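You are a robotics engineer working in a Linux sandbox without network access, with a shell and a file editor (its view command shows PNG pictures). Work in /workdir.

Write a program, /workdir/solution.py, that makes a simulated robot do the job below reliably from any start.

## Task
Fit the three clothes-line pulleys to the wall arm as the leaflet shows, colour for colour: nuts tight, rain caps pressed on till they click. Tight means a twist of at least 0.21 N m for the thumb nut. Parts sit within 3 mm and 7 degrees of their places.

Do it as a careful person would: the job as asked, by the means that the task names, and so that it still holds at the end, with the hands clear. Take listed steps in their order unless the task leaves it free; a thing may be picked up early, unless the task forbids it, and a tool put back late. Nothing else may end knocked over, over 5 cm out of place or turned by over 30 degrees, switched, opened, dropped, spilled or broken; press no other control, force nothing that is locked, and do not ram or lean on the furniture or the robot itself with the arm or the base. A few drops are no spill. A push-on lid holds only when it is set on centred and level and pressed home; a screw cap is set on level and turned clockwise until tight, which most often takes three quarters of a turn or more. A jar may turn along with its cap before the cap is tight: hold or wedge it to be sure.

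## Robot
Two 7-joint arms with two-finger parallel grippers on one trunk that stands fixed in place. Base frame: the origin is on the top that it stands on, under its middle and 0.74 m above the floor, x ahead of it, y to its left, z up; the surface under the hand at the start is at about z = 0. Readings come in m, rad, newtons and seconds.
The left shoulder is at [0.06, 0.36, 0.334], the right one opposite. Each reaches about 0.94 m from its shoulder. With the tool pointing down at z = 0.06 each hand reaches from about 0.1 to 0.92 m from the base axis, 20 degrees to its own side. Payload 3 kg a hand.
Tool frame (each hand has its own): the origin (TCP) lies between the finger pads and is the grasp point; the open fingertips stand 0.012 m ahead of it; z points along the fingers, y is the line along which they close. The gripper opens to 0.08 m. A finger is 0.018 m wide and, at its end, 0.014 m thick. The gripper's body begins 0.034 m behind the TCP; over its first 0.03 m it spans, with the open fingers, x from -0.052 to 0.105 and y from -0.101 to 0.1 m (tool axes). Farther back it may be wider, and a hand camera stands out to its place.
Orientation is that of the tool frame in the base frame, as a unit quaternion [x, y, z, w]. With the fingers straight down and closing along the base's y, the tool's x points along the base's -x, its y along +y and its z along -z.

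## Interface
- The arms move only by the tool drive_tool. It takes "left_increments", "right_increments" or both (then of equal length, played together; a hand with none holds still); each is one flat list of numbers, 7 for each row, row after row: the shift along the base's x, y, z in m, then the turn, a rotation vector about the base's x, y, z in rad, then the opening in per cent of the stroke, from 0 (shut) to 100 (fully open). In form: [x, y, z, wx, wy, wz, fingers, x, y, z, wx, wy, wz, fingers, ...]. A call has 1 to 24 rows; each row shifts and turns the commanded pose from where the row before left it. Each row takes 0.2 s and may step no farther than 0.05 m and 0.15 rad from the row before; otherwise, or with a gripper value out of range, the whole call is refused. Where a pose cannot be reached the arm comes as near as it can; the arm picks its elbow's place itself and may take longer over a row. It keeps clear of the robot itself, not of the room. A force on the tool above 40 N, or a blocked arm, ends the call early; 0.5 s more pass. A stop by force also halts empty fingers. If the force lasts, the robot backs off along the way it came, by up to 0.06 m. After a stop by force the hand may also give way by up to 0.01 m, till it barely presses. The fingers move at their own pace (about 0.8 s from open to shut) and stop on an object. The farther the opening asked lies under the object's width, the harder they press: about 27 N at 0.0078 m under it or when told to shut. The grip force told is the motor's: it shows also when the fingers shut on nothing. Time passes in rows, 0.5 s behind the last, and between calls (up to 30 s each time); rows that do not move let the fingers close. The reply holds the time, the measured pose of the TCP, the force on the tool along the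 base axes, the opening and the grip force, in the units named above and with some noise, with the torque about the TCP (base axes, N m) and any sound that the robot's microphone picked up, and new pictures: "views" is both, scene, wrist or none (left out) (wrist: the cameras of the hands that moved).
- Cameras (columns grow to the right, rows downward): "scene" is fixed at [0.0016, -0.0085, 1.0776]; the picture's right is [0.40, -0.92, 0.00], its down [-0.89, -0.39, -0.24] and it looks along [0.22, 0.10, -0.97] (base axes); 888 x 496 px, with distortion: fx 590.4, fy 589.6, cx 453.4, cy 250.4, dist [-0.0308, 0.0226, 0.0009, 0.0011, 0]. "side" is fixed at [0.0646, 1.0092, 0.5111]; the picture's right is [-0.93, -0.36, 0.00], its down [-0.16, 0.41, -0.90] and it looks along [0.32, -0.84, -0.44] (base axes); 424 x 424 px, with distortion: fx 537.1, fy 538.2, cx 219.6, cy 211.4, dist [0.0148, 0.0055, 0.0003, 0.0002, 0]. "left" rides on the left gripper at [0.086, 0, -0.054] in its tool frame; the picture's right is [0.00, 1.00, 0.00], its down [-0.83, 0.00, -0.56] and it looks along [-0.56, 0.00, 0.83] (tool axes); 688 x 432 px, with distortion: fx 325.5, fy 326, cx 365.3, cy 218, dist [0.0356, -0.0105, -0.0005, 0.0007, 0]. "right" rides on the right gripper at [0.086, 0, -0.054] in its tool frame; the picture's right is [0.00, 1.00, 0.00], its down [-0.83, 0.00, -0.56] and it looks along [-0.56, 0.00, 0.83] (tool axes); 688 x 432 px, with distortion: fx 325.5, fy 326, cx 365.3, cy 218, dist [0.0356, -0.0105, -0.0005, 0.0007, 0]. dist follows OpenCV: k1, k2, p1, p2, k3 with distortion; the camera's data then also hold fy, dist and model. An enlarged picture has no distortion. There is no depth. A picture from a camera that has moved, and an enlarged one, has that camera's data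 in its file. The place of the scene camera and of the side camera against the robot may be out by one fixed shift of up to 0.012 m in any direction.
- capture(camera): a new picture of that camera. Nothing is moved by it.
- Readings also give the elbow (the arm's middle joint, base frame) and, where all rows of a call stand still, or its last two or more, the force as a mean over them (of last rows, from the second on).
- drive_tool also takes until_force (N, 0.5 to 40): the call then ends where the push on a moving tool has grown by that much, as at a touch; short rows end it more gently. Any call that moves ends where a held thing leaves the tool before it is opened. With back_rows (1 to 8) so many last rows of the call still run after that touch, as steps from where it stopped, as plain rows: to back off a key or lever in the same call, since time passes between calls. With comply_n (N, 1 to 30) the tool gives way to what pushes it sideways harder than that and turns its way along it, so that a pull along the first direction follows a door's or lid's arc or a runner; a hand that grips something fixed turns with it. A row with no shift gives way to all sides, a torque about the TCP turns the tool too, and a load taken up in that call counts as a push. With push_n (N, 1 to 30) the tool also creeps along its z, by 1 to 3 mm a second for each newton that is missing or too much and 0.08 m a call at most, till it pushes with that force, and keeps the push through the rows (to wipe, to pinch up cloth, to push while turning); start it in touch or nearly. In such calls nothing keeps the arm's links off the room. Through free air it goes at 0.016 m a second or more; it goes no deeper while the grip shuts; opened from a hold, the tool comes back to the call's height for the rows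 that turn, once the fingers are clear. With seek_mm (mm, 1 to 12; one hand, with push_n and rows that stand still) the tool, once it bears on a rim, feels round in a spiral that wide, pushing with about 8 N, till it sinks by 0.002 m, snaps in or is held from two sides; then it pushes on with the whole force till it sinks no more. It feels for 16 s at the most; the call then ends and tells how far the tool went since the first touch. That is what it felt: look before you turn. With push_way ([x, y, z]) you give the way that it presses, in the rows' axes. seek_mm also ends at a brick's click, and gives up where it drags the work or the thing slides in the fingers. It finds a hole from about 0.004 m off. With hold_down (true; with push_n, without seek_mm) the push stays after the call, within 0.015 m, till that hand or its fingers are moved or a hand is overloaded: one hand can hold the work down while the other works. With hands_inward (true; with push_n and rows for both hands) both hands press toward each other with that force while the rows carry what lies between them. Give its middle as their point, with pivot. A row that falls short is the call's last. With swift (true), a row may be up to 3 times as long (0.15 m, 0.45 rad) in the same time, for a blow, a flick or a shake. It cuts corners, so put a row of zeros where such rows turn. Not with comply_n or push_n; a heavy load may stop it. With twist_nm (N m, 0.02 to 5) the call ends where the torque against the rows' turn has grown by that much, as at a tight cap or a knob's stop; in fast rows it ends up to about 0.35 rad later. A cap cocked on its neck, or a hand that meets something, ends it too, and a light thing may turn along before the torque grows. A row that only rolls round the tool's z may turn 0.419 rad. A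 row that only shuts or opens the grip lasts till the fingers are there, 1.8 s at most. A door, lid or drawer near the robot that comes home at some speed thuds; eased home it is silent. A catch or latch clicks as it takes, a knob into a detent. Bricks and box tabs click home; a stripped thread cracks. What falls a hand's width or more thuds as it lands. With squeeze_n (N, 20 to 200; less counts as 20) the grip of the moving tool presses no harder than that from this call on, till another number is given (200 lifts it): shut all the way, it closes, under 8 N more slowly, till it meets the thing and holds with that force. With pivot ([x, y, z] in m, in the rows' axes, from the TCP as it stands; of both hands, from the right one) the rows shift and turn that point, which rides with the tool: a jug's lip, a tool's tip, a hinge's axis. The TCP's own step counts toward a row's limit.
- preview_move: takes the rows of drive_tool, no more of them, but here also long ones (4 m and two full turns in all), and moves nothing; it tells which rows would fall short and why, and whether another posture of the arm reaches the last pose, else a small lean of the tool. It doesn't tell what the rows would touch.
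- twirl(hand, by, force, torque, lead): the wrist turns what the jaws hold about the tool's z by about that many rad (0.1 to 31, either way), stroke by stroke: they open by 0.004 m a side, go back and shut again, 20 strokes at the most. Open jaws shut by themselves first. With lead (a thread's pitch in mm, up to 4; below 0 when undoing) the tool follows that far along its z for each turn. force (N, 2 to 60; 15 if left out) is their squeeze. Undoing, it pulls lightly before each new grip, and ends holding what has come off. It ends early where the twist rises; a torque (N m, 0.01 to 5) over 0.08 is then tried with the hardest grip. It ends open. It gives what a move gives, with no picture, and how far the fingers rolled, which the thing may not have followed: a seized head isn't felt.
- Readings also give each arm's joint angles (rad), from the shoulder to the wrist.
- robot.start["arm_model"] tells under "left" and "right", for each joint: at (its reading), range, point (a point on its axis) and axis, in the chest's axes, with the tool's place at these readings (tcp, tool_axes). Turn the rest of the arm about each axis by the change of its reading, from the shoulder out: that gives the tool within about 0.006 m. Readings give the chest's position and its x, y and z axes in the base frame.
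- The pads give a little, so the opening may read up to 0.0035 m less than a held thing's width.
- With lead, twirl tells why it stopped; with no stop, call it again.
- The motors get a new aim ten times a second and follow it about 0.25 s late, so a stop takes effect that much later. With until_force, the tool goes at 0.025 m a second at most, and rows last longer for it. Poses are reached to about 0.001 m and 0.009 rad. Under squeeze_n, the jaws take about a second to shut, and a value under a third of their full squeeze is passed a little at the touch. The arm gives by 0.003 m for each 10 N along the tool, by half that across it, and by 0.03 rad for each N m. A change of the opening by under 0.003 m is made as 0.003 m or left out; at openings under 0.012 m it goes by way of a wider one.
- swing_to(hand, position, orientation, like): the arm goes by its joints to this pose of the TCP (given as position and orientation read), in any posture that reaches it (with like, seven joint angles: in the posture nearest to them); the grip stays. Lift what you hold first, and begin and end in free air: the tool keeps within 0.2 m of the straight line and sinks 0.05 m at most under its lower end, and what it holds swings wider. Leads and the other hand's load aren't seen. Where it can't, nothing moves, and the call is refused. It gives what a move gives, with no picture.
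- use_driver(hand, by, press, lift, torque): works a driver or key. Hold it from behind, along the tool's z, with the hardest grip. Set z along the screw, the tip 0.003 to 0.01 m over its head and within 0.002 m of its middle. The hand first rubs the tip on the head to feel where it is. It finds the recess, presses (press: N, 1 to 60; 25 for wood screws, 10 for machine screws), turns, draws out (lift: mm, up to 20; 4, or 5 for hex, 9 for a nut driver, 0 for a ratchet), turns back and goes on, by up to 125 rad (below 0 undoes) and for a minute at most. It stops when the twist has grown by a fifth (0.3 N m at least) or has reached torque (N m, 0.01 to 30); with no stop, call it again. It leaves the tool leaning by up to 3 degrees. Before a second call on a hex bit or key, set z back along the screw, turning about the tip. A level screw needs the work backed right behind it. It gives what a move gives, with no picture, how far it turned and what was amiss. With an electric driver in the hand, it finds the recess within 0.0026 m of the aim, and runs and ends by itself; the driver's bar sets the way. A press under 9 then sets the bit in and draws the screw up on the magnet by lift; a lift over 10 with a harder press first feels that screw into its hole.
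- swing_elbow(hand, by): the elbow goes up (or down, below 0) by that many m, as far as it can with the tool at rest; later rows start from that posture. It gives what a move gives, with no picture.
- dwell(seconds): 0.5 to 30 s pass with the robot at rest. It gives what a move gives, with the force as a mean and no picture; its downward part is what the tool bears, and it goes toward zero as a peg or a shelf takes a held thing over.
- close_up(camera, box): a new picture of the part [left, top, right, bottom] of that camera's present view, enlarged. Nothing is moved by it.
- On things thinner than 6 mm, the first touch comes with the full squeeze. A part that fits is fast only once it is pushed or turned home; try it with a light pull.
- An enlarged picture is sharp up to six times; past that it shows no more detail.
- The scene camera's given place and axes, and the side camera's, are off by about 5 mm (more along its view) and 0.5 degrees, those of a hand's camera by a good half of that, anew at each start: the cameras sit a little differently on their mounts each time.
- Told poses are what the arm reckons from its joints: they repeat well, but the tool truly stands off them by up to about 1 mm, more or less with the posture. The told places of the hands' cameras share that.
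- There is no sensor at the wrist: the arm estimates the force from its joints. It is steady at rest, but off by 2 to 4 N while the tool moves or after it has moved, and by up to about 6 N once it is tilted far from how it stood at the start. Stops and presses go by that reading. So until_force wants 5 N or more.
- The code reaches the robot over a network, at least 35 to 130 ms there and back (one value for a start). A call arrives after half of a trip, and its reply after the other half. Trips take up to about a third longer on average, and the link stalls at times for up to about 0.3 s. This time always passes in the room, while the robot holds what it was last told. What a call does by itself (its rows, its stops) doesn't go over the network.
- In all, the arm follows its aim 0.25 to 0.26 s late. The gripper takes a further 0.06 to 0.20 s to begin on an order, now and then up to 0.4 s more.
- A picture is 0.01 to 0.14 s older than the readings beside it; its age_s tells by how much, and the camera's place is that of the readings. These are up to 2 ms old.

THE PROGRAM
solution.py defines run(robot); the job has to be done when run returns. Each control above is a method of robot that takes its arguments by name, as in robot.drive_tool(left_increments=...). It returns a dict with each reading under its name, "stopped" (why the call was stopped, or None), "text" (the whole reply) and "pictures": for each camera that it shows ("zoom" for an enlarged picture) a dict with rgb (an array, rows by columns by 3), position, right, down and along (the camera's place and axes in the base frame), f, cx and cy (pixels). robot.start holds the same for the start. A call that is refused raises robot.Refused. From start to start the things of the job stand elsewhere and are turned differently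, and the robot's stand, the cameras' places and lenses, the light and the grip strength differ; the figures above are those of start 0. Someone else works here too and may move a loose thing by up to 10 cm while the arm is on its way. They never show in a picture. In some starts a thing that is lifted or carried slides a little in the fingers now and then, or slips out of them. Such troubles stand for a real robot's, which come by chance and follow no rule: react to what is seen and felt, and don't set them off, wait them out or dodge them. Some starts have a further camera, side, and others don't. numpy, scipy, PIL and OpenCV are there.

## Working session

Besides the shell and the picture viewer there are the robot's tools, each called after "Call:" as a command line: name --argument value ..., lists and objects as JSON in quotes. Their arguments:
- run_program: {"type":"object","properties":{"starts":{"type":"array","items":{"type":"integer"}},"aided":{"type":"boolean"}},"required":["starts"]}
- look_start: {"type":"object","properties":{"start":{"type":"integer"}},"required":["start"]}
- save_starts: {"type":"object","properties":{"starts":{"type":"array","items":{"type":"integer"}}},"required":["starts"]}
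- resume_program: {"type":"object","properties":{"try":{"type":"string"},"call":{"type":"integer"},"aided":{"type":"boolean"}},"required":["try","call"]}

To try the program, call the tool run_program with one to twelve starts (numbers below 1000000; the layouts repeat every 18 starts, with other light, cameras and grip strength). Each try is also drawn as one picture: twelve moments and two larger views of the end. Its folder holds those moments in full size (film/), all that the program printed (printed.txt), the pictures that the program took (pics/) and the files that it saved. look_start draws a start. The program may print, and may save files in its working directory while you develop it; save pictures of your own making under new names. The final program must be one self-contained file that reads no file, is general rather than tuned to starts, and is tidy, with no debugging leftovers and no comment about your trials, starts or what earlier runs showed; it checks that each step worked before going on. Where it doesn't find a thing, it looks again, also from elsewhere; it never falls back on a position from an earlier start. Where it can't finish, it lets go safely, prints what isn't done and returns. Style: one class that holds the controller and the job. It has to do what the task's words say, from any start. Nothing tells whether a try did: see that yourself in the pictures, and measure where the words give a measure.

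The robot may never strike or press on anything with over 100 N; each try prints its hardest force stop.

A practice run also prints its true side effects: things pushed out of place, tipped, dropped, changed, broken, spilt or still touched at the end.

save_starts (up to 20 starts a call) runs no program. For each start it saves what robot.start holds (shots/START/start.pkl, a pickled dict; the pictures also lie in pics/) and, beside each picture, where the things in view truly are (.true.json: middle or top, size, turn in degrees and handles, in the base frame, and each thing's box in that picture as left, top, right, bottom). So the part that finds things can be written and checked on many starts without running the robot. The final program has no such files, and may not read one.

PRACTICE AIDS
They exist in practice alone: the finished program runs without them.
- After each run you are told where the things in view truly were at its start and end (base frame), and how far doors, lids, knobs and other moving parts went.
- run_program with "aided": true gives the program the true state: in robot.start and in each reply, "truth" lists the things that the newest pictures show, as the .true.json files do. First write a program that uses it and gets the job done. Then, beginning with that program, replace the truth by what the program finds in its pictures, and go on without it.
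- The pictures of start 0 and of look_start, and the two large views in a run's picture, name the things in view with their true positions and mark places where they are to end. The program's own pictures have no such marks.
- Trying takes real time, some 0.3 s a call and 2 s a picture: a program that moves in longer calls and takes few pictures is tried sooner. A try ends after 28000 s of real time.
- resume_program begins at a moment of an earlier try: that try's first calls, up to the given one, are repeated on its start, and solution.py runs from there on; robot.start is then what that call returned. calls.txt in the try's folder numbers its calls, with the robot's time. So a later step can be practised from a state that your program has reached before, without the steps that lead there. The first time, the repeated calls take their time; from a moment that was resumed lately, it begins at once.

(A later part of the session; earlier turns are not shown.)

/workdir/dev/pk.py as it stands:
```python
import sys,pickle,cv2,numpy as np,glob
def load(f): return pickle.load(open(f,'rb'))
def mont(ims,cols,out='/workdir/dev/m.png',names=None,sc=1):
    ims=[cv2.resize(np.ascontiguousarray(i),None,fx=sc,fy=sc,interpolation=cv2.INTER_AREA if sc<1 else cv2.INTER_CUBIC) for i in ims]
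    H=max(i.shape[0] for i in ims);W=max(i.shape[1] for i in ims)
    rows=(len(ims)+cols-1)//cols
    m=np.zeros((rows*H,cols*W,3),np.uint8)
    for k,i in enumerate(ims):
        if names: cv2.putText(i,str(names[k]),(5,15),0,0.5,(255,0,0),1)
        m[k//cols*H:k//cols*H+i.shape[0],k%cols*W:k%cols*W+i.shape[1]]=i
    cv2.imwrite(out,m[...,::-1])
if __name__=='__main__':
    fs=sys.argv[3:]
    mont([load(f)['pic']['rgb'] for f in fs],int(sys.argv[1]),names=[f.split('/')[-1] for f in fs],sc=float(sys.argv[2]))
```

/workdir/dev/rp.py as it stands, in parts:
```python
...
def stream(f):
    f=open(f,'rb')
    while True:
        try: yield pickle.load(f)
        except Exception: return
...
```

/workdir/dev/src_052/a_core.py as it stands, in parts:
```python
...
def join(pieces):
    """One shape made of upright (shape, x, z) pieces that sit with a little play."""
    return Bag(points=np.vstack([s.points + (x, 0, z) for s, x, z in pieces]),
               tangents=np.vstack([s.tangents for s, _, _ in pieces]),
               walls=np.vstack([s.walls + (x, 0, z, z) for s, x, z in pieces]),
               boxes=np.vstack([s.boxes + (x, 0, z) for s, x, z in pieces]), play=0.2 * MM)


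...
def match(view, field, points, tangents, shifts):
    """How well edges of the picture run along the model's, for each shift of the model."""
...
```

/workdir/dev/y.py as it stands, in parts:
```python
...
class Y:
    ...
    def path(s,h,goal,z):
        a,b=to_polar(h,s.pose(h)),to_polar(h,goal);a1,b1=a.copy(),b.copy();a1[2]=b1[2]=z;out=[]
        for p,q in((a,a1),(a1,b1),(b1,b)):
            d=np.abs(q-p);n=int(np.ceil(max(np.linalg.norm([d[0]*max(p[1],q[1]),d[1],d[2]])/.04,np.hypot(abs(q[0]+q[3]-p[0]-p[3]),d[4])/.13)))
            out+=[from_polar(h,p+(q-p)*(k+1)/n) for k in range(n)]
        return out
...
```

```bash
cd /workdir; for s in 30005 30006 30010; do echo == $s; tac runs/052_start$s/log.txt | awk '/> make_fast/{print; exit} {print}' | tac | grep -v "close_up\|capture\|> see_on\|g100\|measure_arm" | cut -c1-175 | sed "s/{'until_force': /u/; s/w-\?0.0[0-9] //; s/stopped in row/row/; s/ (.*hand.*//" ; done
```

```text
== 30005
> make_fast (pulley, 0) [429/37]
     locate see_on_stud [358.4 237.3  33.5   0.1   0.1 -99. ] share 0.91 L36
< see_on_stud [ 0.1 -0.3 34.3 -0.   0.1 -0. ]
> press (pulley, 0, 0.0344) [433/37]
   #109 t203 r n24 d[113.3 574.9 -63.8] w1.36 g30  -> [515.8  29.3 266.3] F [0.5, -0.6, 1.4] Tz 0.08 gap 23.5 0.0  
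   #110 t206 r n15 d[-156.9  209.5 -151.2] w0.45 g30  -> [359.1 238.3 115.1] F [-1.0, -0.6, 0.7] Tz -0.06 gap 23.5 0.0  
   #111 t210 r n14 d[  0.    0.  -48.6] g30 u15} -> [359.  238.   66.8] F [-1.1, 1.2, 1.2] Tz -0.07 gap 23.5 0.0  
   #112 t215 r n24 d[  0.    0.  -22.4] g30 u30} -> [359.  238.6  59.4] F [-1.5, 0.7, 2.7] Tz 0.01 gap 23.8 0.0 row 24
   #113 t216 r n2 d[0. 0. 1.] g30  -> [358.7 237.9  60.4] F [0.4, 0.8, -0.8] Tz 0.0 gap 23.5 0.0  
   #114 t220 r n24 d[ -0.3  -1.2 -30.4] g30 u30} -> [359.  238.5  59. ] F [-1.0, 0.4, 1.3] Tz -0.05 gap 23.8 0.1 row 13
   #115 t221 r n4 d[ 0.  0. 56.] g30  -> [359.5 238.5 114.6] F [-0.6, -0.9, -1.0] Tz 0.07 gap 23.5 0.1  
< press True
     locate see_on_stud [359.3 237.8  28.3  -0.1  -0.4 -98.9] share 0.86 L38
< see_on_stud [-0.3  0.4 29.7  0.2 -0.3  0. ]
> press (pulley, 0, 0.0299) [501/38]
   #119 t225 r n3 d[-0.2 -1.   0. ] w0.12 g30  -> [359.6 238.1 114.3] F [0.2, 0.4, -1.0] Tz 0.01 gap 23.8 0.2  
   #120 t228 r n15 d[  0.    0.  -53.1] g30 u15} -> [359.6 237.6  61.8] F [-0.2, 0.7, 0.8] Tz -0.01 gap 23.8 0.0  
   #121 t234 r n24 d[  0.    0.  -17.9] g30 u30} -> [359.8 238.6  58.9] F [-1.9, 0.0, 1.5] Tz -0.03 gap 23.8 0.3 row 24
   #122 t235 r n2 d[0. 0. 1.] g30  -> [360.1 238.5  59.7] F [-1.6, -0.8, 0.4] Tz -0.01 gap 23.8 0.1  
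   #123 t238 r n24 d[ -1.   -1.1 -29.9] g30 u30} -> [360.2 239.1  58.4] F [-0.4, -0.4, 1.5] Tz 0.09 gap 23.8 0.1 row 13
   #124 t239 r n4 d[ 0.   0.  56.6] g30  -> [359.9 239.1 114.9] F [-0.3, 1.2, -0.3] Tz -0.11 gap 23.8 0.2  
< press True
     locate see_on_stud [359.3 237.8  27.8  -0.1  -0.3 -98.9] share 0.84 L40
< see_on_stud [-0.3  0.5 29.2  0.1 -0.2  0. ]
> press (pulley, 0, 0.0294) [546/38]
   #128 t243 r n3 d[-1.4 -1.5  0. ] w0.22 g30  -> [358.5 237.  114.9] F [0.0, 0.9, -0.2] Tz -0.02 gap 23.8 0.0  
   #129 t246 r n15 d[  0.    0.  -53.6] g30 u15} -> [358.2 237.4  61.3] F [0.3, -1.1, 1.4] Tz 0.09 gap 23.8 0.1  
   #130 t252 r n24 d[  0.    0.  -17.4] g30 u30} -> [358.4 238.4  58.1] F [-0.3, -0.5, 3.2] Tz -0.02 gap 23.8 0.0 row 24
   #131 t253 r n2 d[0. 0. 1.] g30  -> [358.4 237.1  59.3] F [-0.6, 1.8, -1.4] Tz -0.11 gap 23.8 0.1  
   #132 t256 r n24 d[  0.4  -0.8 -29.1] g30 u30} -> [358.9 238.1  57.7] F [-0.4, 1.2, -0.3] Tz -0.2 gap 23.8 0.2 row 13
   #133 t258 r n4 d[ 0.   0.  57.3] g30  -> [358.4 236.6 115.2] F [-0.7, 1.0, -0.9] Tz 0.01 gap 23.8 0.1  
< press True
     locate see_on_stud [359.5 237.8  27.2   0.1  -0.3 -99. ] share 0.87 L42
< see_on_stud [-0.5  0.6 28.5  0.3 -0.2  0. ]
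> press (pulley, 0, 0.0286) [598/39]
   #137 t262 r n3 d[-0.1 -0.7  0. ] w0.13 g30  -> [358.5 236.3 115.1] F [-0.1, 1.2, -0.4] Tz 0.07 gap 24.4 0.0  
   #138 t266 r n15 d[  0.    0.  -54.4] g30 u15} -> [357.9 236.   60.5] F [-1.0, 1.1, 2.3] Tz 0.06 gap 24.4 0.0  
   #139 t271 r n24 d[  0.    0.  -16.6] g30 u30} -> [358.7 237.1  57.4] F [-1.9, 0.5, 1.0] Tz -0.02 gap 24.4 0.1 row 24
   #140 t272 r n2 d[0. 0. 1.] g30  -> [358.7 237.1  58.4] F [0.1, -0.6, -0.8] Tz -0.11 gap 24.4 0.1  
   #141 t276 r n24 d[  0.1   0.3 -28.4] g30 u30} -> [359.1 238.2  57.4] F [-0.4, 0.3, 2.8] Tz -0.09 gap 24.4 0.1 row 13
   #142 t277 r n4 d[ 0.   0.  57.6] g30  -> [359.1 237.2 114.9] F [0.7, 0.5, -0.6] Tz -0.01 gap 24.4 0.1  
< press True
     locate see_on_stud [359.4 238.5  26.3   0.1  -0.2 -98.9] share 0.84 L44
< see_on_stud [-1.   0.4 27.8  0.2 -0.1  0. ]
> press (pulley, 0, 0.0280) [651/40]
   #146 t281 r n2 d[-0.2 -0.6  0. ] g30  -> [358.6 236.8 114.7] F [-1.5, -0.4, 0.3] Tz 0.06 gap 24.6 0.0  
   #147 t285 r n15 d[  0.   0. -55.] g30 u15} -> [359.2 236.6  59.9] F [0.3, -0.5, 1.5] Tz 0.11 gap 24.6 0.0  
   #148 t290 r n24 d[  0.   0. -16.] g30 u30} -> [359.1 237.8  56.9] F [-5.6, -11.1, 27.1] Tz -0.21 gap 24.6 1.0  
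   #149 t291 r n2 d[ 0.2  0.2 13.9] g30  -> [358.7 237.   57.9] F [0.1, 0.9, 0.1] Tz -0.13 gap 24.6 0.0  
   #150 t294 r n24 d[ -0.2  -0.2 -27.9] g30 u30} -> [358.9 238.   56.9] F [-0.5, -0.5, 3.2] Tz 0.06 gap 24.6 0.3 row 14
   #151 t296 r n4 d[ 0.   0.  58.1] g30  -> [358.8 236.6 114.8] F [0.7, -0.5, 0.1] Tz -0.06 gap 24.6 0.1  
< press True
     locate see_on_stud [359.2 238.6  26.   -0.1  -0.2 -98.9] share 0.84 L46
< see_on_stud [-0.9  0.1 27.4  0.1 -0.2 -0. ]
> press (pulley, 0, 0.0275) [704/40]
   #155 t300 r n2 d[ 0.  -0.3  0. ] g30  -> [358.7 236.7 114.7] F [0.6, -0.3, 0.0] Tz -0.07 gap 23.8 0.1  
   #156 t303 r n15 d[  0.    0.  -55.5] g30 u15} -> [358.9 236.3  59.4] F [-1.8, -0.2, 1.5] Tz 0.0 gap 23.8 0.0  
   #157 t308 r n24 d[  0.    0.  -15.5] g30 u30} -> [359.  237.6  56.6] F [-4.9, -8.1, 27.2] Tz -0.21 gap 24.1 0.4  
   #158 t310 r n2 d[ 0.1 -0.1 13.6] g30  -> [358.7 236.   57.5] F [-2.4, 1.4, -0.4] Tz -0.11 gap 23.8 0.1  
   #159 t313 r n24 d[ -0.1   0.1 -27.6] g30 u30} -> [359.3 237.   56.5] F [-0.7, 0.0, 2.7] Tz -0.07 gap 23.8 0.1 row 14
   #160 t314 r n4 d[ 0.   0.  58.5] g30  -> [358.6 236.5 114.8] F [-1.1, -1.2, -1.4] Tz 0.09 gap 23.8 0.1  
< press True
> withdraw () [752/40]
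> let_go (right) [752/40]
   #161 t315 r n2 d[0. 0. 0.] g30  -> [358.7 236.5 114.8] F [-1.0, -1.4, -1.3] Tz 0.09 gap 23.8 0.0  
> untwist (right) [753/40]
   #162 t321 r n24 d[ 201.8 -494.   177.8] w-1.02 g30  -> [ 560.5 -257.4  292.6] F [-0.4, 1.6, -0.4] Tz 0.07 gap 23.8 0.2  
   #163 t325 r n15 d[-158.8 -290.    37.2] w-0.79 g30  -> [ 401.3 -547.4  330. ] F [1.5, 0.4, 1.0] Tz 0.15 gap 23.8 0.0  
== 30006
> make_fast (pulley, 0) [533/43]
     locate see_on_stud [341.3 259.5  33.3   0.2  -0.  -87.1] share 0.84 L41
< see_on_stud [ 0.7  0.1 34.2  0.1  0.1 -0. ]
> press (pulley, 0, 0.0343) [538/44]
   #128 t239 r n24 d[ 127.6  552.7 -123.5] w1.46 g30  -> [529.5   6.2 206.1] F [0.2, 0.3, 0.3] Tz -0.19 gap 23.8 0.0  
   #129 t243 r n13 d[-188.8  254.5  -91.5] w0.61 g30  -> [340.6 260.4 114.5] F [0.3, 0.0, -0.3] Tz -0.24 gap 23.8 0.1  
   #130 t246 r n14 d[  0.    0.  -48.7] g30 u15} -> [340.8 260.4  66.5] F [0.8, 1.0, 0.3] Tz -0.04 gap 23.8 0.1  
   #131 t251 r n24 d[  0.    0.  -22.3] g30 u30} -> [341.2 262.2  55. ] F [-4.2, -3.9, 20.0] Tz -0.09 gap 23.8 0.8  
   #132 t252 r n2 d[ 0.1  2.  12. ] g30  -> [341.2 262.   55.8] F [0.0, -1.0, -0.4] Tz -0.02 gap 23.8 0.1  
   #133 t256 r n24 d[ -0.1  -2.  -26. ] g30 u30} -> [341.3 262.3  54.6] F [0.1, -1.1, 1.5] Tz -0.01 gap 23.8 0.1 row 16
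   #134 t258 r n5 d[ 0.   0.  60.4] g30  -> [340.8 262.  115.1] F [0.3, -1.0, -1.0] Tz -0.18 gap 23.8 0.1  
< press True
     locate see_on_stud [341.4 261.4  23.9   0.3  -0.1 -87. ] share 0.84 L43
< see_on_stud [-0.8  0.5 24.4  0.3  0.1 -0. ]
> press (pulley, 0, 0.0245) [613/45]
   #138 t262 r n2 d[-0.4 -1.8  0. ] g30  -> [340.6 261.  115. ] F [-0.3, -0.5, -0.8] Tz -0.25 gap 24.3 0.1  
   #139 t266 r n16 d[  0.    0.  -58.5] g30 u15} -> [340.6 260.6  56.4] F [0.2, -0.3, -0.4] Tz -0.07 gap 24.3 0.1  
   #140 t271 r n24 d[  0.   0. -13.] g30 u30} -> [340.2 261.7  54.4] F [-5.1, -9.7, 21.5] Tz -0.18 gap 24.3 0.4  
   #141 t272 r n2 d[-0.7  1.2 11.9] g30  -> [339.6 262.   55.7] F [1.3, -0.5, 0.2] Tz -0.09 gap 24.3 0.1  
   #142 t276 r n24 d[  0.7  -1.2 -25.4] g30 u30} -> [340.2 261.7  54.2] F [1.8, -0.6, 0.5] Tz -0.22 gap 24.3 0.6 row 15
   #143 t278 r n5 d[ 0.   0.  60.8] g30  -> [340.4 260.7 114.7] F [-0.3, 0.0, 0.5] Tz -0.26 gap 24.3 0.1  
< press True
     locate see_on_stud [342.  261.9  23.3   0.3  -0.1 -87. ] share 0.84 L45
< see_on_stud [-1.   0.6 24.   0.2  0.1  0. ]
> press (pulley, 0, 0.0242) [665/45]
   #147 t281 r n2 d[ 1.2 -0.8  0. ] g30  -> [341.2 260.1 115.3] F [-0.6, -0.9, 0.4] Tz -0.16 gap 23.8 0.0  
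   #148 t285 r n16 d[  0.    0.  -58.8] g30 u15} -> [341.7 260.2  56.4] F [1.1, 0.1, 0.1] Tz -0.07 gap 23.8 0.1  
   #149 t291 r n24 d[  0.   0. -13.] g30 u30} -> [341.9 261.2  53.9] F [-1.5, -6.6, 21.1] Tz -0.17 gap 24.0 0.3  
   #150 t292 r n2 d[ 0.5  0.3 11.7] g30  -> [342.3 260.   54.8] F [1.0, -0.5, -0.6] Tz -0.14 gap 23.8 0.1  
   #151 t295 r n24 d[ -0.5  -0.3 -24.9] g30 u30} -> [342.3 260.7  53.8] F [0.0, -1.0, 0.7] Tz -0.22 gap 23.8 0.6 row 15
   #152 t297 r n5 d[ 0.   0.  61.2] g30  -> [341.5 260.1 114.8] F [0.5, 0.6, -0.6] Tz -0.18 gap 23.8 0.1  
< press True
     locate see_on_stud [341.7 261.8  23.1   0.   -0.1 -87. ] share 0.82 L47
< see_on_stud [-0.9  0.3 23.5  0.1 -0.   0. ]
> press (pulley, 0, 0.0235) [724/46]
   #156 t301 r n2 d[-0.9  0.2  0. ] g30  -> [341.3 260.2 114.5] F [0.7, 0.7, -0.5] Tz -0.18 gap 24.0 0.1  
   #157 t304 r n16 d[  0.    0.  -59.5] g30 u15} -> [340.7 259.8  55.5] F [0.4, -0.3, 0.1] Tz -0.06 gap 24.0 0.1  
   #158 t310 r n24 d[  0.   0. -13.] g30 u30} -> [340.7 261.3  53.4] F [-2.5, -6.8, 21.7] Tz -0.18 gap 24.3 0.7  
   #159 t311 r n2 d[-0.7  0.4 11.9] g30  -> [339.9 261.   54.2] F [-0.4, -0.3, -0.4] Tz -0.16 gap 24.0 0.0  
   #160 t315 r n24 d[  0.7  -0.4 -24.4] g30 u30} -> [339.6 260.7  53.3] F [1.0, -0.7, 1.7] Tz -0.13 gap 24.0 0.0 row 16
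   #161 t316 r n5 d[ 0.   0.  61.7] g30  -> [339.  260.3 115.2] F [0.2, -0.5, -0.3] Tz -0.31 gap 24.0 0.0  
< press True
     locate see_on_stud [341.8 261.9  22.5   0.1  -0.2 -87. ] share 0.80 L49
< see_on_stud [-0.8  0.4 23.1  0.2 -0.1  0. ]
> press (pulley, 0, 0.0231) [782/46]
   #165 t320 r n2 d[1.8 0.4 0. ] g30  -> [340.6 260.7 114.7] F [-0.4, -1.0, 1.0] Tz -0.26 gap 24.0 0.1  
   #166 t324 r n16 d[  0.    0.  -59.9] g30 u15} -> [341.  261.1  55.4] F [0.3, -0.3, 0.8] Tz -0.11 gap 24.0 0.2  
   #167 t329 r n24 d[  0.   0. -13.] g30 u30} -> [341.3 262.   52.7] F [-2.3, -7.6, 20.9] Tz -0.22 gap 24.3 0.3  
   #168 t330 r n2 d[-0.1  0.9 11.6] g30  -> [340.9 261.8  53.8] F [0.4, -0.8, -0.9] Tz -0.19 gap 24.0 0.1  
   #169 t334 r n24 d[  0.1  -0.9 -23.7] g30 u30} -> [341.1 261.9  52.7] F [-0.5, -0.5, 1.9] Tz -0.21 gap 24.0 0.2 row 15
   #170 t336 r n5 d[ 0.   0.  62.3] g30  -> [340.6 262.2 115.2] F [-0.1, -0.6, 0.1] Tz -0.19 gap 24.0 0.0  
< press True
     locate see_on_stud [341.8 261.8  22.    0.1  -0.2 -87. ] share 0.79 L51
< see_on_stud [-0.8  0.5 22.5  0.2 -0.1  0. ]
> press (pulley, 0, 0.0226) [846/47]
   #174 t340 r n2 d[ 0.2 -0.9  0. ] g30  -> [341.1 261.5 115. ] F [0.3, -0.7, -0.3] Tz -0.17 gap 24.3 0.1  
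   #175 t344 r n17 d[  0.    0.  -60.4] g30 u15} -> [341.3 261.8  54.4] F [-0.1, -0.1, 0.2] Tz -0.27 gap 24.3 0.0  
   #176 t349 r n24 d[  0.   0. -13.] g30 u30} -> [341.3 262.6  49.4] F [-3.1, -5.5, 17.5] Tz -0.02 gap 24.6 0.7  
   #177 t350 r n2 d[0.  1.6 8.8] g30  -> [341.1 262.6  50. ] F [1.2, -0.6, 0.0] Tz -0.03 gap 24.3 0.2  
   #178 t355 r n24 d[  0.   -1.6 -20.4] g30 u30} -> [341.2 263.2  48.1] F [0.6, 0.2, 0.9] Tz -0.05 gap 24.3 0.0 row 20
   #179 t356 r n5 d[ 0.   0.  66.9] g30  -> [341.1 261.8 114.9] F [0.4, -0.9, -0.6] Tz -0.26 gap 24.3 0.0  
< press True
> withdraw () [906/47]
> let_go (right) [906/47]
   #180 t357 r n2 d[0. 0. 0.] g30  -> [341.2 261.8 114.8] F [0.5, -0.9, -0.8] Tz -0.27 gap 24.3 0.1  
> untwist (right) [907/47]
   #181 t363 r n24 d[ 210.8 -583.1  153.2] w-1.33 g30  -> [ 551.6 -321.2  268. ] F [0.2, 0.0, -0.1] Tz -0.15 gap 24.3 0.0  
   #182 t366 r n13 d[-149.7 -227.1   61.8] w-0.73 g30  -> [ 402.  -548.   329.7] F [0.6, 1.0, 0.3] Tz -0.21 gap 24.3 0.0  
== 30010
> make_fast (pulley, 2) [592/42]
     locate see_on_stud [345.3 -64.9  33.2   0.5  -0.4 -88.6] share 0.88 L46
< see_on_stud [-0.2  0.2 33.7  0.5  0.1  0. ]
> press (pulley, 2, 0.0340) [596/43]
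   #148 t257 l n5 d[-1.9  1.5  0. ] w-0.29 g30  -> [344.  -64.6 116.5] F [0.3, 1.7, -0.2] Tz 0.0 gap 24.1 0.2  
   #149 t260 l n14 d[  0.   0. -49.] g30 u15} -> [344.2 -64.6  67. ] F [0.4, 1.4, 0.7] Tz 0.28 gap 24.1 0.1  
   #150 t266 l n24 d[  0.   0. -22.] g30 u30} -> [345.2 -64.6  57.1] F [1.3, 1.5, 1.3] Tz 0.07 gap 24.1 0.5 row 24
   #151 t267 l n2 d[0. 0. 1.] g30  -> [344.4 -64.8  58. ] F [0.3, 1.8, 0.6] Tz -0.02 gap 24.1 0.0  
   #152 t270 l n24 d[ -0.1  -0.5 -28.1] g30 u30} -> [344.7 -64.6  56.8] F [1.0, 0.6, 1.5] Tz 0.01 gap 24.1 0.5 row 12
   #153 t271 l n4 d[ 0.   0.  58.2] g30  -> [344.6 -63.4 114.8] F [0.8, 1.8, -0.6] Tz -0.11 gap 24.1 0.0  
< press True
     locate see_on_stud [345.9 -65.4  26.    0.1   0.2 -88.6] share 0.90 L48
< see_on_stud [ 0.2  0.4 26.6 -0.1  0.2  0. ]
> press (pulley, 2, 0.0267) [653/43]
   #157 t275 l n3 d[ 0.8 -0.6  0. ] w0.12 g30  -> [344.6 -64.1 114.8] F [0.6, 1.3, -0.2] Tz -0.03 gap 24.4 0.1  
   #158 t279 l n16 d[  0.    0.  -56.3] g30 u15} -> [344.9 -64.   58.9] F [-0.2, 1.3, 0.6] Tz 0.07 gap 24.4 0.1  
   #159 t284 l n24 d[  0.    0.  -14.7] g30 u30} -> [346.2 -65.4  56.3] F [1.4, 1.9, 2.3] Tz 0.07 gap 24.4 0.8 row 24
   #160 t285 l n2 d[0. 0. 1.] g30  -> [346.  -65.2  57. ] F [1.4, 2.1, 0.6] Tz 0.04 gap 24.4 0.0  
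   #161 t288 l n24 d[ -0.7   0.2 -27.3] g30 u30} -> [346.6 -66.1  56. ] F [2.0, 2.2, 2.2] Tz 0.04 gap 24.4 0.0 row 13
   #162 t290 l n4 d[ 0.  0. 59.] g30  -> [345.8 -65.1 115.4] F [0.1, 1.5, -0.7] Tz -0.03 gap 24.4 0.0  
< press True
     locate see_on_stud [345.6 -66.2  25.1   0.2   0.2 -88.6] share 0.88 L50
< see_on_stud [ 0.8  0.3 25.6  0.   0.2 -0. ]
> press (pulley, 2, 0.0257) [707/44]
   #166 t293 l n3 d[-1.3  0.8  0. ] w0.21 g30  -> [344.5 -65.  115.3] F [-0.2, 1.2, -0.3] Tz 0.01 gap 24.1 0.0  
   #167 t297 l n16 d[  0.    0.  -57.3] g30 u15} -> [345.  -64.9  57.9] F [0.1, 0.7, 0.2] Tz 0.11 gap 24.1 0.0  
   #168 t302 l n24 d[  0.    0.  -13.7] g30 u30} -> [345.2 -65.4  55.5] F [-4.1, 7.4, 28.7] Tz -0.02 gap 24.4 0.4  
   #169 t304 l n2 d[-0.1 -0.1 12.5] g30  -> [343.9 -64.4  56.3] F [1.5, 1.0, -0.3] Tz -0.01 gap 24.1 0.1  
   #170 t307 l n24 d[  0.1   0.1 -26.5] g30 u30} -> [344.4 -65.2  55. ] F [1.5, 1.5, 0.9] Tz -0.03 gap 24.1 0.0 row 13
   #171 t308 l n5 d[ 0.  0. 60.] g30  -> [344.4 -64.6 115.1] F [2.1, 0.7, 0.5] Tz -0.03 gap 24.1 0.0  
< press True
     locate see_on_stud [346.1 -66.1  24.1   0.2   0.1 -88.5] share 0.85 L52
< see_on_stud [ 0.7  0.5 24.8  0.1  0.2  0. ]
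> press (pulley, 2, 0.0249) [763/44]
   #175 t312 l n2 d[ 1.1 -0.2  0. ] g30  -> [345.9 -65.  115. ] F [1.7, 1.1, 0.8] Tz 0.07 gap 23.5 0.0  
   #176 t316 l n16 d[  0.    0.  -58.1] g30 u15} -> [345.5 -64.9  57.3] F [0.6, 1.2, 1.4] Tz 0.27 gap 23.5 0.0  
   #177 t321 l n24 d[  0.   0. -13.] g30 u30} -> [345.7 -65.9  54.8] F [-5.2, 7.2, 27.8] Tz 0.1 gap 23.8 0.3  
   #178 t322 l n2 d[ 0.2 -0.5 11.9] g30  -> [345.8 -65.2  55.5] F [0.6, 0.9, -0.1] Tz 0.01 gap 23.5 0.0  
   #179 t325 l n24 d[ -0.2   0.5 -25.8] g30 u30} -> [345.8 -65.7  54.4] F [0.7, 0.7, 0.9] Tz 0.02 gap 23.5 0.0 row 14
   #180 t327 l n5 d[ 0.   0.  60.6] g30  -> [345.3 -65.1 114.9] F [-0.2, 0.9, -2.0] Tz 0.01 gap 23.5 0.0  
< press True
     locate see_on_stud [346.1 -65.8  23.7   0.1   0.1 -88.5] share 0.86 L54
< see_on_stud [ 0.2  0.6 24.1  0.   0.1  0. ]
> press (pulley, 2, 0.0242) [829/45]
   #184 t331 l n2 d[-0.3  0.1  0. ] g30  -> [345.3 -65.1 114.7] F [-0.3, 0.7, -1.9] Tz 0.02 gap 24.1 0.1  
   #185 t334 l n16 d[  0.    0.  -58.8] g30 u15} -> [345.2 -64.5  56.5] F [-0.2, 1.8, 2.4] Tz 0.1 gap 24.1 0.1  
   #186 t340 l n24 d[  0.   0. -13.] g30 u30} -> [346.  -66.4  53.9] F [-4.2, 6.5, 26.1] Tz 0.01 gap 24.4 0.7  
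   #187 t341 l n2 d[ 0.5 -0.8 11.7] g30  -> [345.8 -65.3  54.6] F [0.5, 1.4, 0.7] Tz 0.14 gap 24.1 0.1  
   #188 t344 l n24 d[ -0.5   0.8 -24.9] g30 u30} -> [346.  -66.1  53.6] F [0.2, 1.2, 2.1] Tz 0.12 gap 24.1 0.0 row 13
   #189 t346 l n5 d[ 0.   0.  61.4] g30  -> [346.3 -65.3 114.9] F [0.1, 1.1, -0.7] Tz -0.1 gap 24.1 0.1  
< press True
     locate see_on_stud [346.4 -66.1  22.9   0.2   0.1 -88.5] share 0.87 L56
< see_on_stud [ 0.5  0.8 23.3  0.1  0.2  0. ]
> press (pulley, 2, 0.0234) [886/46]
   #193 t349 l n2 d[-0.4  0.5  0. ] g30  -> [346.2 -65.3 114.6] F [0.2, 1.0, -0.6] Tz -0.08 gap 24.1 0.0  
   #194 t353 l n16 d[  0.    0.  -59.6] g30 u15} -> [346.  -64.6  55.6] F [0.5, 0.9, 1.2] Tz 0.24 gap 24.1 0.1  
   #195 t358 l n24 d[  0.   0. -13.] g30 u30} -> [346.2 -65.7  53.1] F [-5.1, 7.2, 28.0] Tz 0.03 gap 24.1 0.7  
   #196 t359 l n2 d[ 0.6 -0.1 11.7] g30  -> [346.5 -64.6  54.2] F [0.8, 0.9, 0.0] Tz 0.1 gap 24.1 0.0  
   #197 t362 l n24 d[ -0.6   0.1 -24.1] g30 u30} -> [347.  -65.2  52.9] F [1.3, 1.4, 0.9] Tz 0.16 gap 24.1 0.1 row 13
   #198 t364 l n5 d[ 0.   0.  62.1] g30  -> [346.7 -65.8 115. ] F [0.3, 1.3, -0.8] Tz -0.06 gap 24.1 0.2  
< press True
> withdraw () [941/46]
> let_go (left) [941/46]
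   #199 t365 l n2 d[0. 0. 0.] g30  -> [346.7 -65.9 114.9] F [0.3, 1.4, -0.8] Tz -0.06 gap 24.1 0.0  
> untwist (left) [942/46]
   #200 t370 l n24 d[ 55.3 612.2 215. ] w1.82 g30  -> [401.3 546.2 330.2] F [0.4, 1.1, -0.2] Tz -0.01 gap 24.1 0.0  
```

```bash
cd /workdir; for v in 033 036; do echo "== $v"; awk '/def press/,/def put_again/' dev/src_$v/d_job.py | head -40; done; awk '/def push/,/def lift/' dev/src_036/d_job.py; cat dev/x/facet.py | head -30; cat dev/x/press1.py | head -40
```

```text
== 033
    def press(self, kind, stud, force):
        """Presses a part down with the flat fingertips, beside the stud."""
        hand = self.upright_hand(stud)
        gap = 0.0 if kind is CAP else 0.009 if kind is BUSH else 0.024
        top = self.on_stud(stud, kind.seat + kind.skin[:, 2].max())[:3, 3]
        cloud = self.cloud()
        cloud = cloud[np.linalg.norm(cloud[:, :2] - top[:2], axis=1) > 0.03]
        home = easiest(hand, [pose_at(top, (0, 0, 0.012), yaw, 0) for yaw in np.radians(np.arange(0, 360, 15))], gap, cloud)[1]
        self.opening[hand] = gap
        self.travel(hand, raised(home))
        self.feel_down(hand, shifted(home, -2 * MM * UP), 6, step=4 * MM)
        self.work_down(hand, shifted(home, -8 * MM * UP), top, force, 0.25)
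        self.lift(hand)

    def twist_held(self, hand):
        """Turns a nut slowly on by one flat. Gives the twist that it withstood, or 0 if it went along."""
        torques, gaps = [], []
        for _ in range(14):
            self.drive(hand, [self.aim[hand] @ flat(0, 0, 0, 0.045)], rest=0)
            torques.append(self.readings[hand + "_wrist_torque"][2])
            gaps.append(self.gap(hand))
        return np.ptp(torques) if np.ptp(gaps) > 0.3 * MM else 0.0

    def screw_down(self, stud, foot):
        """Turns a nut clockwise, stroke by stroke. Tells whether it got tight."""
        hand, loose = self.upright_hand(stud), NUT.width + 0.012
        bearing, radius = to_polar(hand, self.on_stud(stud, 0))[:2]

        def at(yaw, to_go):
            return from_polar(hand, (bearing, radius, NUT.seat + 0.0165 + max(0, to_go) * PITCH / (2 * np.pi), yaw, 0))

        def roll(start, end, step, to_go, lead):
            yaws = np.linspace(start, end, int(abs(end - start) / step) + 2)
            self.move(hand, [at(yaw, to_go + lead * (yaw - start)) for yaw in yaws])

        cloud = self.cloud()
        yaws = np.arange(-2.6, 2.61, 0.1) - 0.8 * SIDE[hand]
        usable = np.array([joint_room(hand, at(yaw, 0)) > 0.12 and clearance(at(yaw, 0), loose, cloud) > 2 * MM for yaw in yaws])
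        yaws = max(np.split(yaws[usable], np.flatnonzero(np.diff(np.flatnonzero(usable)) > 1) + 1), key=len)
        if len(yaws) < 10:
== 036
    def press(self, kind, stud, foot):
        """Presses a part down with the flat fingertips, beside the stud. Tells whether it did so with full force."""
        hand = self.upright_hand(stud)
        gap = 0.0 if kind is CAP else 0.009 if kind is BUSH else 0.024
        top = self.on_stud(stud, kind.seat + kind.height)[:3, 3]
        cloud = self.cloud()
        cloud = cloud[np.linalg.norm(cloud[:, :2] - top[:2], axis=1) > 0.03]
        poses = [pose_at(top, FINGERTIP, yaw, 0) for yaw in np.radians(np.arange(0, 360, 15))]
        home = easiest(hand, poses, gap, cloud)[1]
        self.opening[hand] = gap
        self.travel(hand, raised(home))
        self.feel_down(hand, shifted(home, (foot - kind.seat + 2 * MM) * UP), 15, step=4 * MM)
        firm = self.work_down(hand, shifted(home, -0.018 * UP), top, PRESS, 0.25)
        self.lift(hand)
        return firm

    def put_again(self, kind, stud, pose):
import sys,re;sys.path.insert(0,'/workdir/dev')
from rp import *
rows=[]
for r in sorted(glob.glob('/workdir/runs/03[36]_*')+glob.glob('/workdir/runs/041_*')):
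    R={i:d for i,n,k,d in stream(r+'/rec.pkl')}
    L=open(r+'/log.txt').read().splitlines()
    def T(i,h): return Rotation.from_quat(R[i][h+'_orientation']).as_matrix()
    g=None;kind=None;bush={};last=None;pend=None
    for l in L:
        m=re.match(r'< choose plan\((\w+) (axle bush|pulley|line|thumb|rain).* stud (\d)',l)
        if m: h,kind,stud=m[1],m[2],int(m[3]);g=None
        m=re.match(r'\s+#(\d+) t',l)
        if m:
            last=int(m[1]);ll=l
            if 'squeeze_n' in l and g is None: g=last
        if l.startswith('< thread_on True') and kind in('axle bush','pulley'):
            d=T(last,h)@T(g,h).T;y=np.degrees(np.arctan2(d[1,0],d[0,0]))
            if kind=='axle bush': bush[stud]=y
            elif stud in bush: pend=[r[-12:],stud,(y-bush[stud]),'stopped' in ll]
        m=re.match(r'\s+locate (see_on_stud|height_on_stud) \[\s*(\S+)\s+(\S+)\s+(\S+)',l)
        if m and pend: rows.append(pend+[float(m[4])+1]);pend=None
for P in (30,22.5,45):
    print('P',P,' '.join('%.0f:%.0f'%(x[2]%P,x[4]) for x in sorted(rows,key=lambda x:x[2]%P)))
STATE='/workdir/runs/017_start34/state_136.pkl'
def experiment(f):
    h='left';top=f.on_stud(1,.036)[:3,3]
    home=hand_pose(top+UP*.012,to_polar(h,f.tool[h])[[0,3]].sum(),0)
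    f.opening[h]=.024;f.travel(h,raised(home))
    f.feel_down(h,shifted(home,-2*MM*UP),6,step=4*MM)
    o=[]
    for n,dz,w in [(8,1,0),(4,.5,0),(4,.5,0),(1,0,0),(4,0,.1),(4,.5,-.1),(4,.5,.1),(4,1,-.1),(4,.5,0),(4,.5,.1),(4,.5,0)]:
        a=f.aim[h];s=f.drive(h,[frame(a[:3,3]-UP*dz*MM*i,spin(2,w*i)@a[:3,:3]) for i in range(1,n+1)],rest=0)
        o.append('%s %.1f:%.0f %s'%((n,dz,w),f.tool[h][2,3]*1000,f.force(h)[2],f.force(h)[:2]))
        if s: break
    print('\n'.join(o))
    f.drive(h,straight(f.aim[h],raised(f.aim[h]),.02))
```

```bash
cd /workdir; python3 - <<'E'
import glob,re
for r in sorted(glob.glob('runs/0[3-5]*')):
    try: L=open(r+'/log.txt').read().splitlines()
    except: continue
    if r[5:8] not in ('033','036','041','049','052'): continue
    out=[];cur=None
    for l in L:
        m=re.match(r'> make_fast \((.*), (\d)\)',l)
        if m:
            cur=[m[2]] if m[1]=='pulley' else None
            if cur: out.append(cur)
        if cur is not None:
            m=re.match(r'< see_on_stud \[(.*)\]',l)
            if m: cur.append('%.0f'%float(m[1].split()[2]))
            m=re.match(r'\s+#\d+ t\d+ (\w) n24.*until_force.: 3',l)
            if m and len(cur[0])==1: cur[0]+=m[1]
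            if l.startswith('< make_fast') or l.startswith('> withdraw'): cur=None
    print(r[5:],' | '.join(c[0]+':'+' '.join(c[1:]) for c in out))
E
```

```text
033_start37 2: | 0r: | 1l:
033_start41 2l: | 0r: | 1r:
033_start43 2l: | 0r: | 1r:
033_start45 2l: | 0r: | 1l:
033_start49 0r: | 2l: | 1l:
033_start50 0r: | 2l: | 1l:
033_start53 0r: | 2l: | 1l:
033_start54 2l: | 0r: | 1l:
033_start56 2l: | 0r: | 1l:
033_start57 2l: | 0r: | 1l:
033_start58 0l: | 2l: | 1l:
033_start64 0r: | 2l: | 1l:
036_start73 2l:32 18 | 0r:20 18 | 1l:31 18
036_start75 2l:35 19 19 | 0r:34 30 18 | 1l:31 17
036_start76 0l:32 18 | 2l:34 18 | 1l:32 18
036_start77 2l:20 18 | 0r:19 18 | 1r:33 18
036_start78 2l:31 18 | 0r:33 18 | 1l:34 18
036_start79 2l:34 18 | 0r:29 18 | 1r:32 18
036_start80 0l:32 18 | 2l:19 18 | 1l:31 18
036_start83 2l:34 18 | 0r:24 18 | 1r:28 18
036_start84 2l:31 18 | 0r:32 18 | 1l:36 18
036_start85 0r:30 18 | 2l:31 18 | 1l:31 18
036_start87 2l:32 18 | 0r:32 18 | 1l:32 18
036_start88 2l:30 18 | 0r:33 21 20 18 | 1l:32 18
041_start1001 2l:33 18 | 0r:33 18 | 1r:33 18
041_start11018 2l:33 18 | 0r:33 32 18 | 1l:35 29 28 24 22 21
041_start12131 0r:34 | 0:
041_start13244 0r:32 29 18 | 2l:33 18 | 1l:18 18
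041_start2114 0l:32 31 29 18 | 2l:34 32 18 | 1l:33 18
041_start3227 2l:19 18 | 0r:36 18 | 1r:30 18
041_start4340 2l:32 18 | 0: | 0: | 1l:32 18
041_start5453 0r:32 18 | 2l:33 18 | 1l:32 29 29 29 28 28
041_start6566 
041_start7679 2l:32 18 | 0r:31 30 29 18 | 1r:25 18
041_start8792 0l:32 18 | 2l:34 18 | 1l:26 18
041_start9905 2l:31 30 29 28 28 27
049_start20000 2l:35 21 20 20 | 0r:36 18 | 1l:36 18
049_start20001 2l:25 20 19 | 0r:32 18 | 1l:31 18
049_start20002 0l:32 18 | 2l:27 18 | 1l:31 18
049_start20003 2l:34 18 | 0r:31 18 | 1: | 1r:31 18
049_start20004 2l:32 18 | 0r:32 18 | 1l:32 18
049_start20005 2l:33 18 | 0r:34 18 | 1r:36 18
049_start20006 0l:36 18 | 2l:35 18 | 1l:32 18
049_start20007 2l:35 18 | 0r:30 20 19 | 1l:32 18
049_start20008 0r:33 18 | 2l:33 18 | 1:18
049_start20009 2l:33 18 | 0r:32 18 | 1r:32 18
049_start20010 2l:30 18 | 0r:29 18 | 1l:29 18
049_start20011 0r:32 18 | 2l:32 18 | 1l:31 18
052_start30002 0r:30 18 | 2l:33 18 | 1l:32 18
052_start30003 2l:33 18 | 0r:32 18 | 1l:32 18
052_start30004 2l:18 18 | 0r:32 18 | 1l:33 18
052_start30005 0r:34 30 29 28 28 27
052_start30006 2l:29 18 | 0r:34 24 24 24 23 22
052_start30007 2l:22 18 | 0r:32 18 | 1l:31 18
052_start30008 2l:31 18 | 0: | 0r:31 22 18 | 1l:32 18
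052_start30009 2l:34 18 | 0r:35 18 | 1l:34 18
052_start30010 0l:33 27 20 18 | 2l:34 27 26 25 24 23
052_start30011 2l:32 18 | 0r:31 18 | 1r:34 18
052_start30012 2l:31 18 | 0r:34 18 | 1l:36 18
052_start30013 2l:19 18 | 0r:31 23 22 18 | 1r:31 21 20
```

```bash
cd /workdir; cat > dev/x/facet3.py <<'E'
import sys,re;sys.path.insert(0,'/workdir/dev')
from rp import *
rows=[]
for r in sorted(glob.glob('/workdir/runs/036_*')+glob.glob('/workdir/runs/04[19]_*')+glob.glob('/workdir/runs/052_*')):
    R={i:d for i,n,k,d in stream(r+'/rec.pkl')}
    L=open(r+'/log.txt').read().splitlines()
    if any('withdraw' in l for l in L[:next((i for i,l in enumerate(L) if 'fit_parts (7)' in l),len(L)-8)]): continue
    def T(i,h): return Rotation.from_quat(R[i][h+'_orientation']).as_matrix()
    g=None;kind=None;bush={};last=None;pend=None
    for l in L:
        m=re.match(r'< choose plan\((\w+) (axle bush|pulley|line|thumb|rain).* stud (\d)',l)
        if m: h,kind,stud=m[1],m[2],int(m[3]);g=None;pend=None
        m=re.match(r'\s+#(\d+) t',l)
        if m:
            last=int(m[1]);ll=l
            if 'squeeze_n' in l and g is None: g=last
        if l.startswith('< thread_on True') and kind in('axle bush','pulley'):
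            d=T(last,h)@T(g,h).T;y=np.degrees(np.arctan2(d[1,0],d[0,0]))
            if kind=='axle bush': bush[stud]=y
            elif stud in bush: pend=[r[-14:],stud,(y-bush[stud]+15)%30-15];rows.append(pend)
        m=re.match(r'< see_on_stud \[(.*)\]',l)
        if m and pend: v=[float(x) for x in m[1].split()];pend.append('%.0f(%.1f)'%(v[2],np.hypot(v[0],v[1])))
for x in sorted(rows,key=lambda x:x[2]): print('%5.1f'%x[2],x[0],x[1],*x[3:])
E
python3 dev/x/facet3.py; ls runs/052_start30005/film | head
```

```text
-15.0 049_start20006 1 32(0.3) 18(0.9)
-15.0 ns/036_start79 2 34(0.6) 18(0.5)
-15.0 ns/036_start78 0 33(0.6) 18(0.6)
-15.0 052_start30002 2 33(0.4) 18(0.5)
-14.9 /041_start5453 2 33(0.3) 18(0.3)
-14.9 041_start11018 2 33(0.3) 18(0.5)
-14.9 052_start30006 2 29(0.6) 18(0.9)
-14.9 ns/036_start80 1 31(0.3) 18(0.7)
-14.8 052_start30010 2 34(0.3) 27(0.4) 26(0.9) 25(0.9) 24(0.6) 23(0.9)
-14.8 ns/036_start77 1 33(0.9) 18(0.6)
-14.8 049_start20000 2 35(0.4) 21(0.4) 20(0.6) 20(0.8)
-14.7 052_start30011 0 31(0.2) 18(0.8)
-14.7 052_start30003 0 32(0.3) 18(0.7)
-14.7 ns/036_start76 0 32(0.6) 18(0.1)
-14.6 ns/036_start73 2 32(0.6) 18(0.6)
-14.6 /041_start2114 1 33(0.4) 18(0.2)
-14.6 041_start13244 2 33(0.3) 18(0.2)
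 -1.0 049_start20011 1 31(0.9) 18(0.6)
 -0.6 ns/036_start88 1 32(0.9) 18(0.6)
 -0.6 ns/036_start76 1 32(0.6) 18(0.6)
 -0.5 049_start20001 2 25(0.3) 20(0.5) 19(0.5)
 -0.4 ns/036_start88 2 30(0.1) 18(0.6)
 -0.4 052_start30004 2 18(0.6) 18(0.4)
 -0.4 049_start20010 1 29(0.4) 18(0.5)
 -0.4 ns/036_start79 0 29(0.4) 18(0.4)
 -0.3 052_start30005 0 34(0.3) 30(0.5) 29(0.6) 28(0.8) 28(1.1) 27(0.9)
 -0.3 049_start20001 1 31(0.5) 18(0.6)
 -0.3 ns/036_start80 0 32(0.1) 18(0.6)
 -0.2 052_start30004 0 32(0.4) 18(0.6)
 -0.2 ns/036_start73 0 20(0.4) 18(0.7)
 -0.2 049_start20001 0 32(0.5) 18(0.7)
 -0.2 ns/036_start77 0 19(0.9) 18(0.6)
 -0.2 052_start30002 1 32(0.9) 18(0.2)
 -0.2 ns/036_start77 2 20(0.1) 18(0.7)
 -0.2 ns/036_start80 2 19(1.3) 18(0.9)
 -0.2 ns/036_start76 2 34(0.8) 18(0.1)
 -0.1 049_start20000 1 36(1.1) 18(0.8)
 -0.1 ns/036_start78 1 34(0.4) 18(0.5)
 -0.1 049_start20011 0 32(0.4) 18(0.6)
 -0.1 049_start20011 2 32(0.1) 18(0.5)
 -0.1 /041_start9905 2 31(1.1) 30(1.0) 29(0.9) 28(0.9) 28(0.8) 27(0.7)
 -0.0 /041_start2114 0 32(0.2) 31(0.1) 29(0.1) 18(0.0)
 -0.0 /041_start3227 1 30(1.3) 18(1.0)
 -0.0 041_start13244 1 18(0.7) 18(0.8)
 -0.0 052_start30003 1 32(0.2) 18(0.4)
 -0.0 /041_start3227 2 19(0.8) 18(1.0)
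  0.1 049_start20006 2 35(0.9) 18(0.8)
  0.1 049_start20010 0 29(0.2) 18(0.4)
  0.1 /041_start7679 0 31(0.8) 30(0.9) 29(1.1) 18(0.9)
  0.1 049_start20006 0 36(0.5) 18(0.9)
  0.1 ns/036_start78 2 31(0.4) 18(0.1)
  0.1 ns/036_start85 1 31(0.5) 18(0.2)
  0.2 052_start30010 0 33(0.4) 27(1.0) 20(1.3) 18(0.9)
  0.2 ns/036_start75 0 34(0.5) 30(0.7) 18(0.3)
  0.2 ns/036_start75 1 31(0.4) 17(0.6)
  0.2 /041_start2114 2 34(0.5) 32(0.2) 18(0.5)
  0.2 049_start20010 2 30(0.4) 18(0.1)
  0.2 /041_start5453 1 32(0.2) 29(0.4) 29(0.1) 29(0.2) 28(0.2) 28(0.2)
  0.3 052_start30013 2 19(0.2) 18(0.4)
  0.3 ns/036_start75 2 35(1.1) 19(0.5) 19(0.5)
  0.4 052_start30004 1 33(0.4) 18(0.5)
  0.4 041_start13244 0 32(0.7) 29(1.0) 18(0.9)
  0.5 ns/036_start85 2 31(0.8) 18(0.9)
  0.5 041_start11018 0 33(0.6) 32(0.8) 18(0.8)
  0.5 041_start11018 1 35(0.9) 29(1.1) 28(1.1) 24(0.9) 22(0.7) 21(0.8)
  0.6 /041_start3227 0 36(1.0) 18(0.4)
  0.7 ns/036_start85 0 30(0.1) 18(0.8)
  0.7 049_start20009 0 32(0.5) 18(0.4)
  0.7 049_start20000 0 36(0.6) 18(0.7)
 14.4 052_start30006 0 34(0.7) 24(0.9) 24(1.2) 24(0.9) 23(0.9) 22(0.9)
 14.6 052_start30013 1 31(0.3) 21(1.2) 20(1.0)
 14.6 052_start30011 1 34(0.5) 18(1.0)
 14.6 ns/036_start73 1 31(0.6) 18(0.8)
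 14.6 /041_start5453 0 32(0.2) 18(0.8)
 14.7 052_start30011 2 32(0.2) 18(0.8)
 14.7 052_start30003 2 33(0.4) 18(0.3)
 14.8 ns/036_start88 0 33(0.5) 21(0.6) 20(0.8) 18(0.7)
 14.8 052_start30002 0 30(0.4) 18(0.1)
 14.8 049_start20009 1 32(0.1) 18(0.7)
 14.9 049_start20009 2 33(0.1) 18(0.5)
 14.9 ns/036_start79 1 32(0.5) 18(0.4)
 14.9 /041_start7679 2 32(0.7) 18(0.3)
 14.9 052_start30013 0 31(0.1) 23(0.4) 22(0.3) 18(0.5)
 15.0 /041_start7679 1 25(0.3) 18(0.6)
00_0s.png
01_19s.png
02_42s.png
03_70s.png
04_94s.png
05_118s.png
06_133s.png
07_161s.png
08_192s.png
09_228s.png
```

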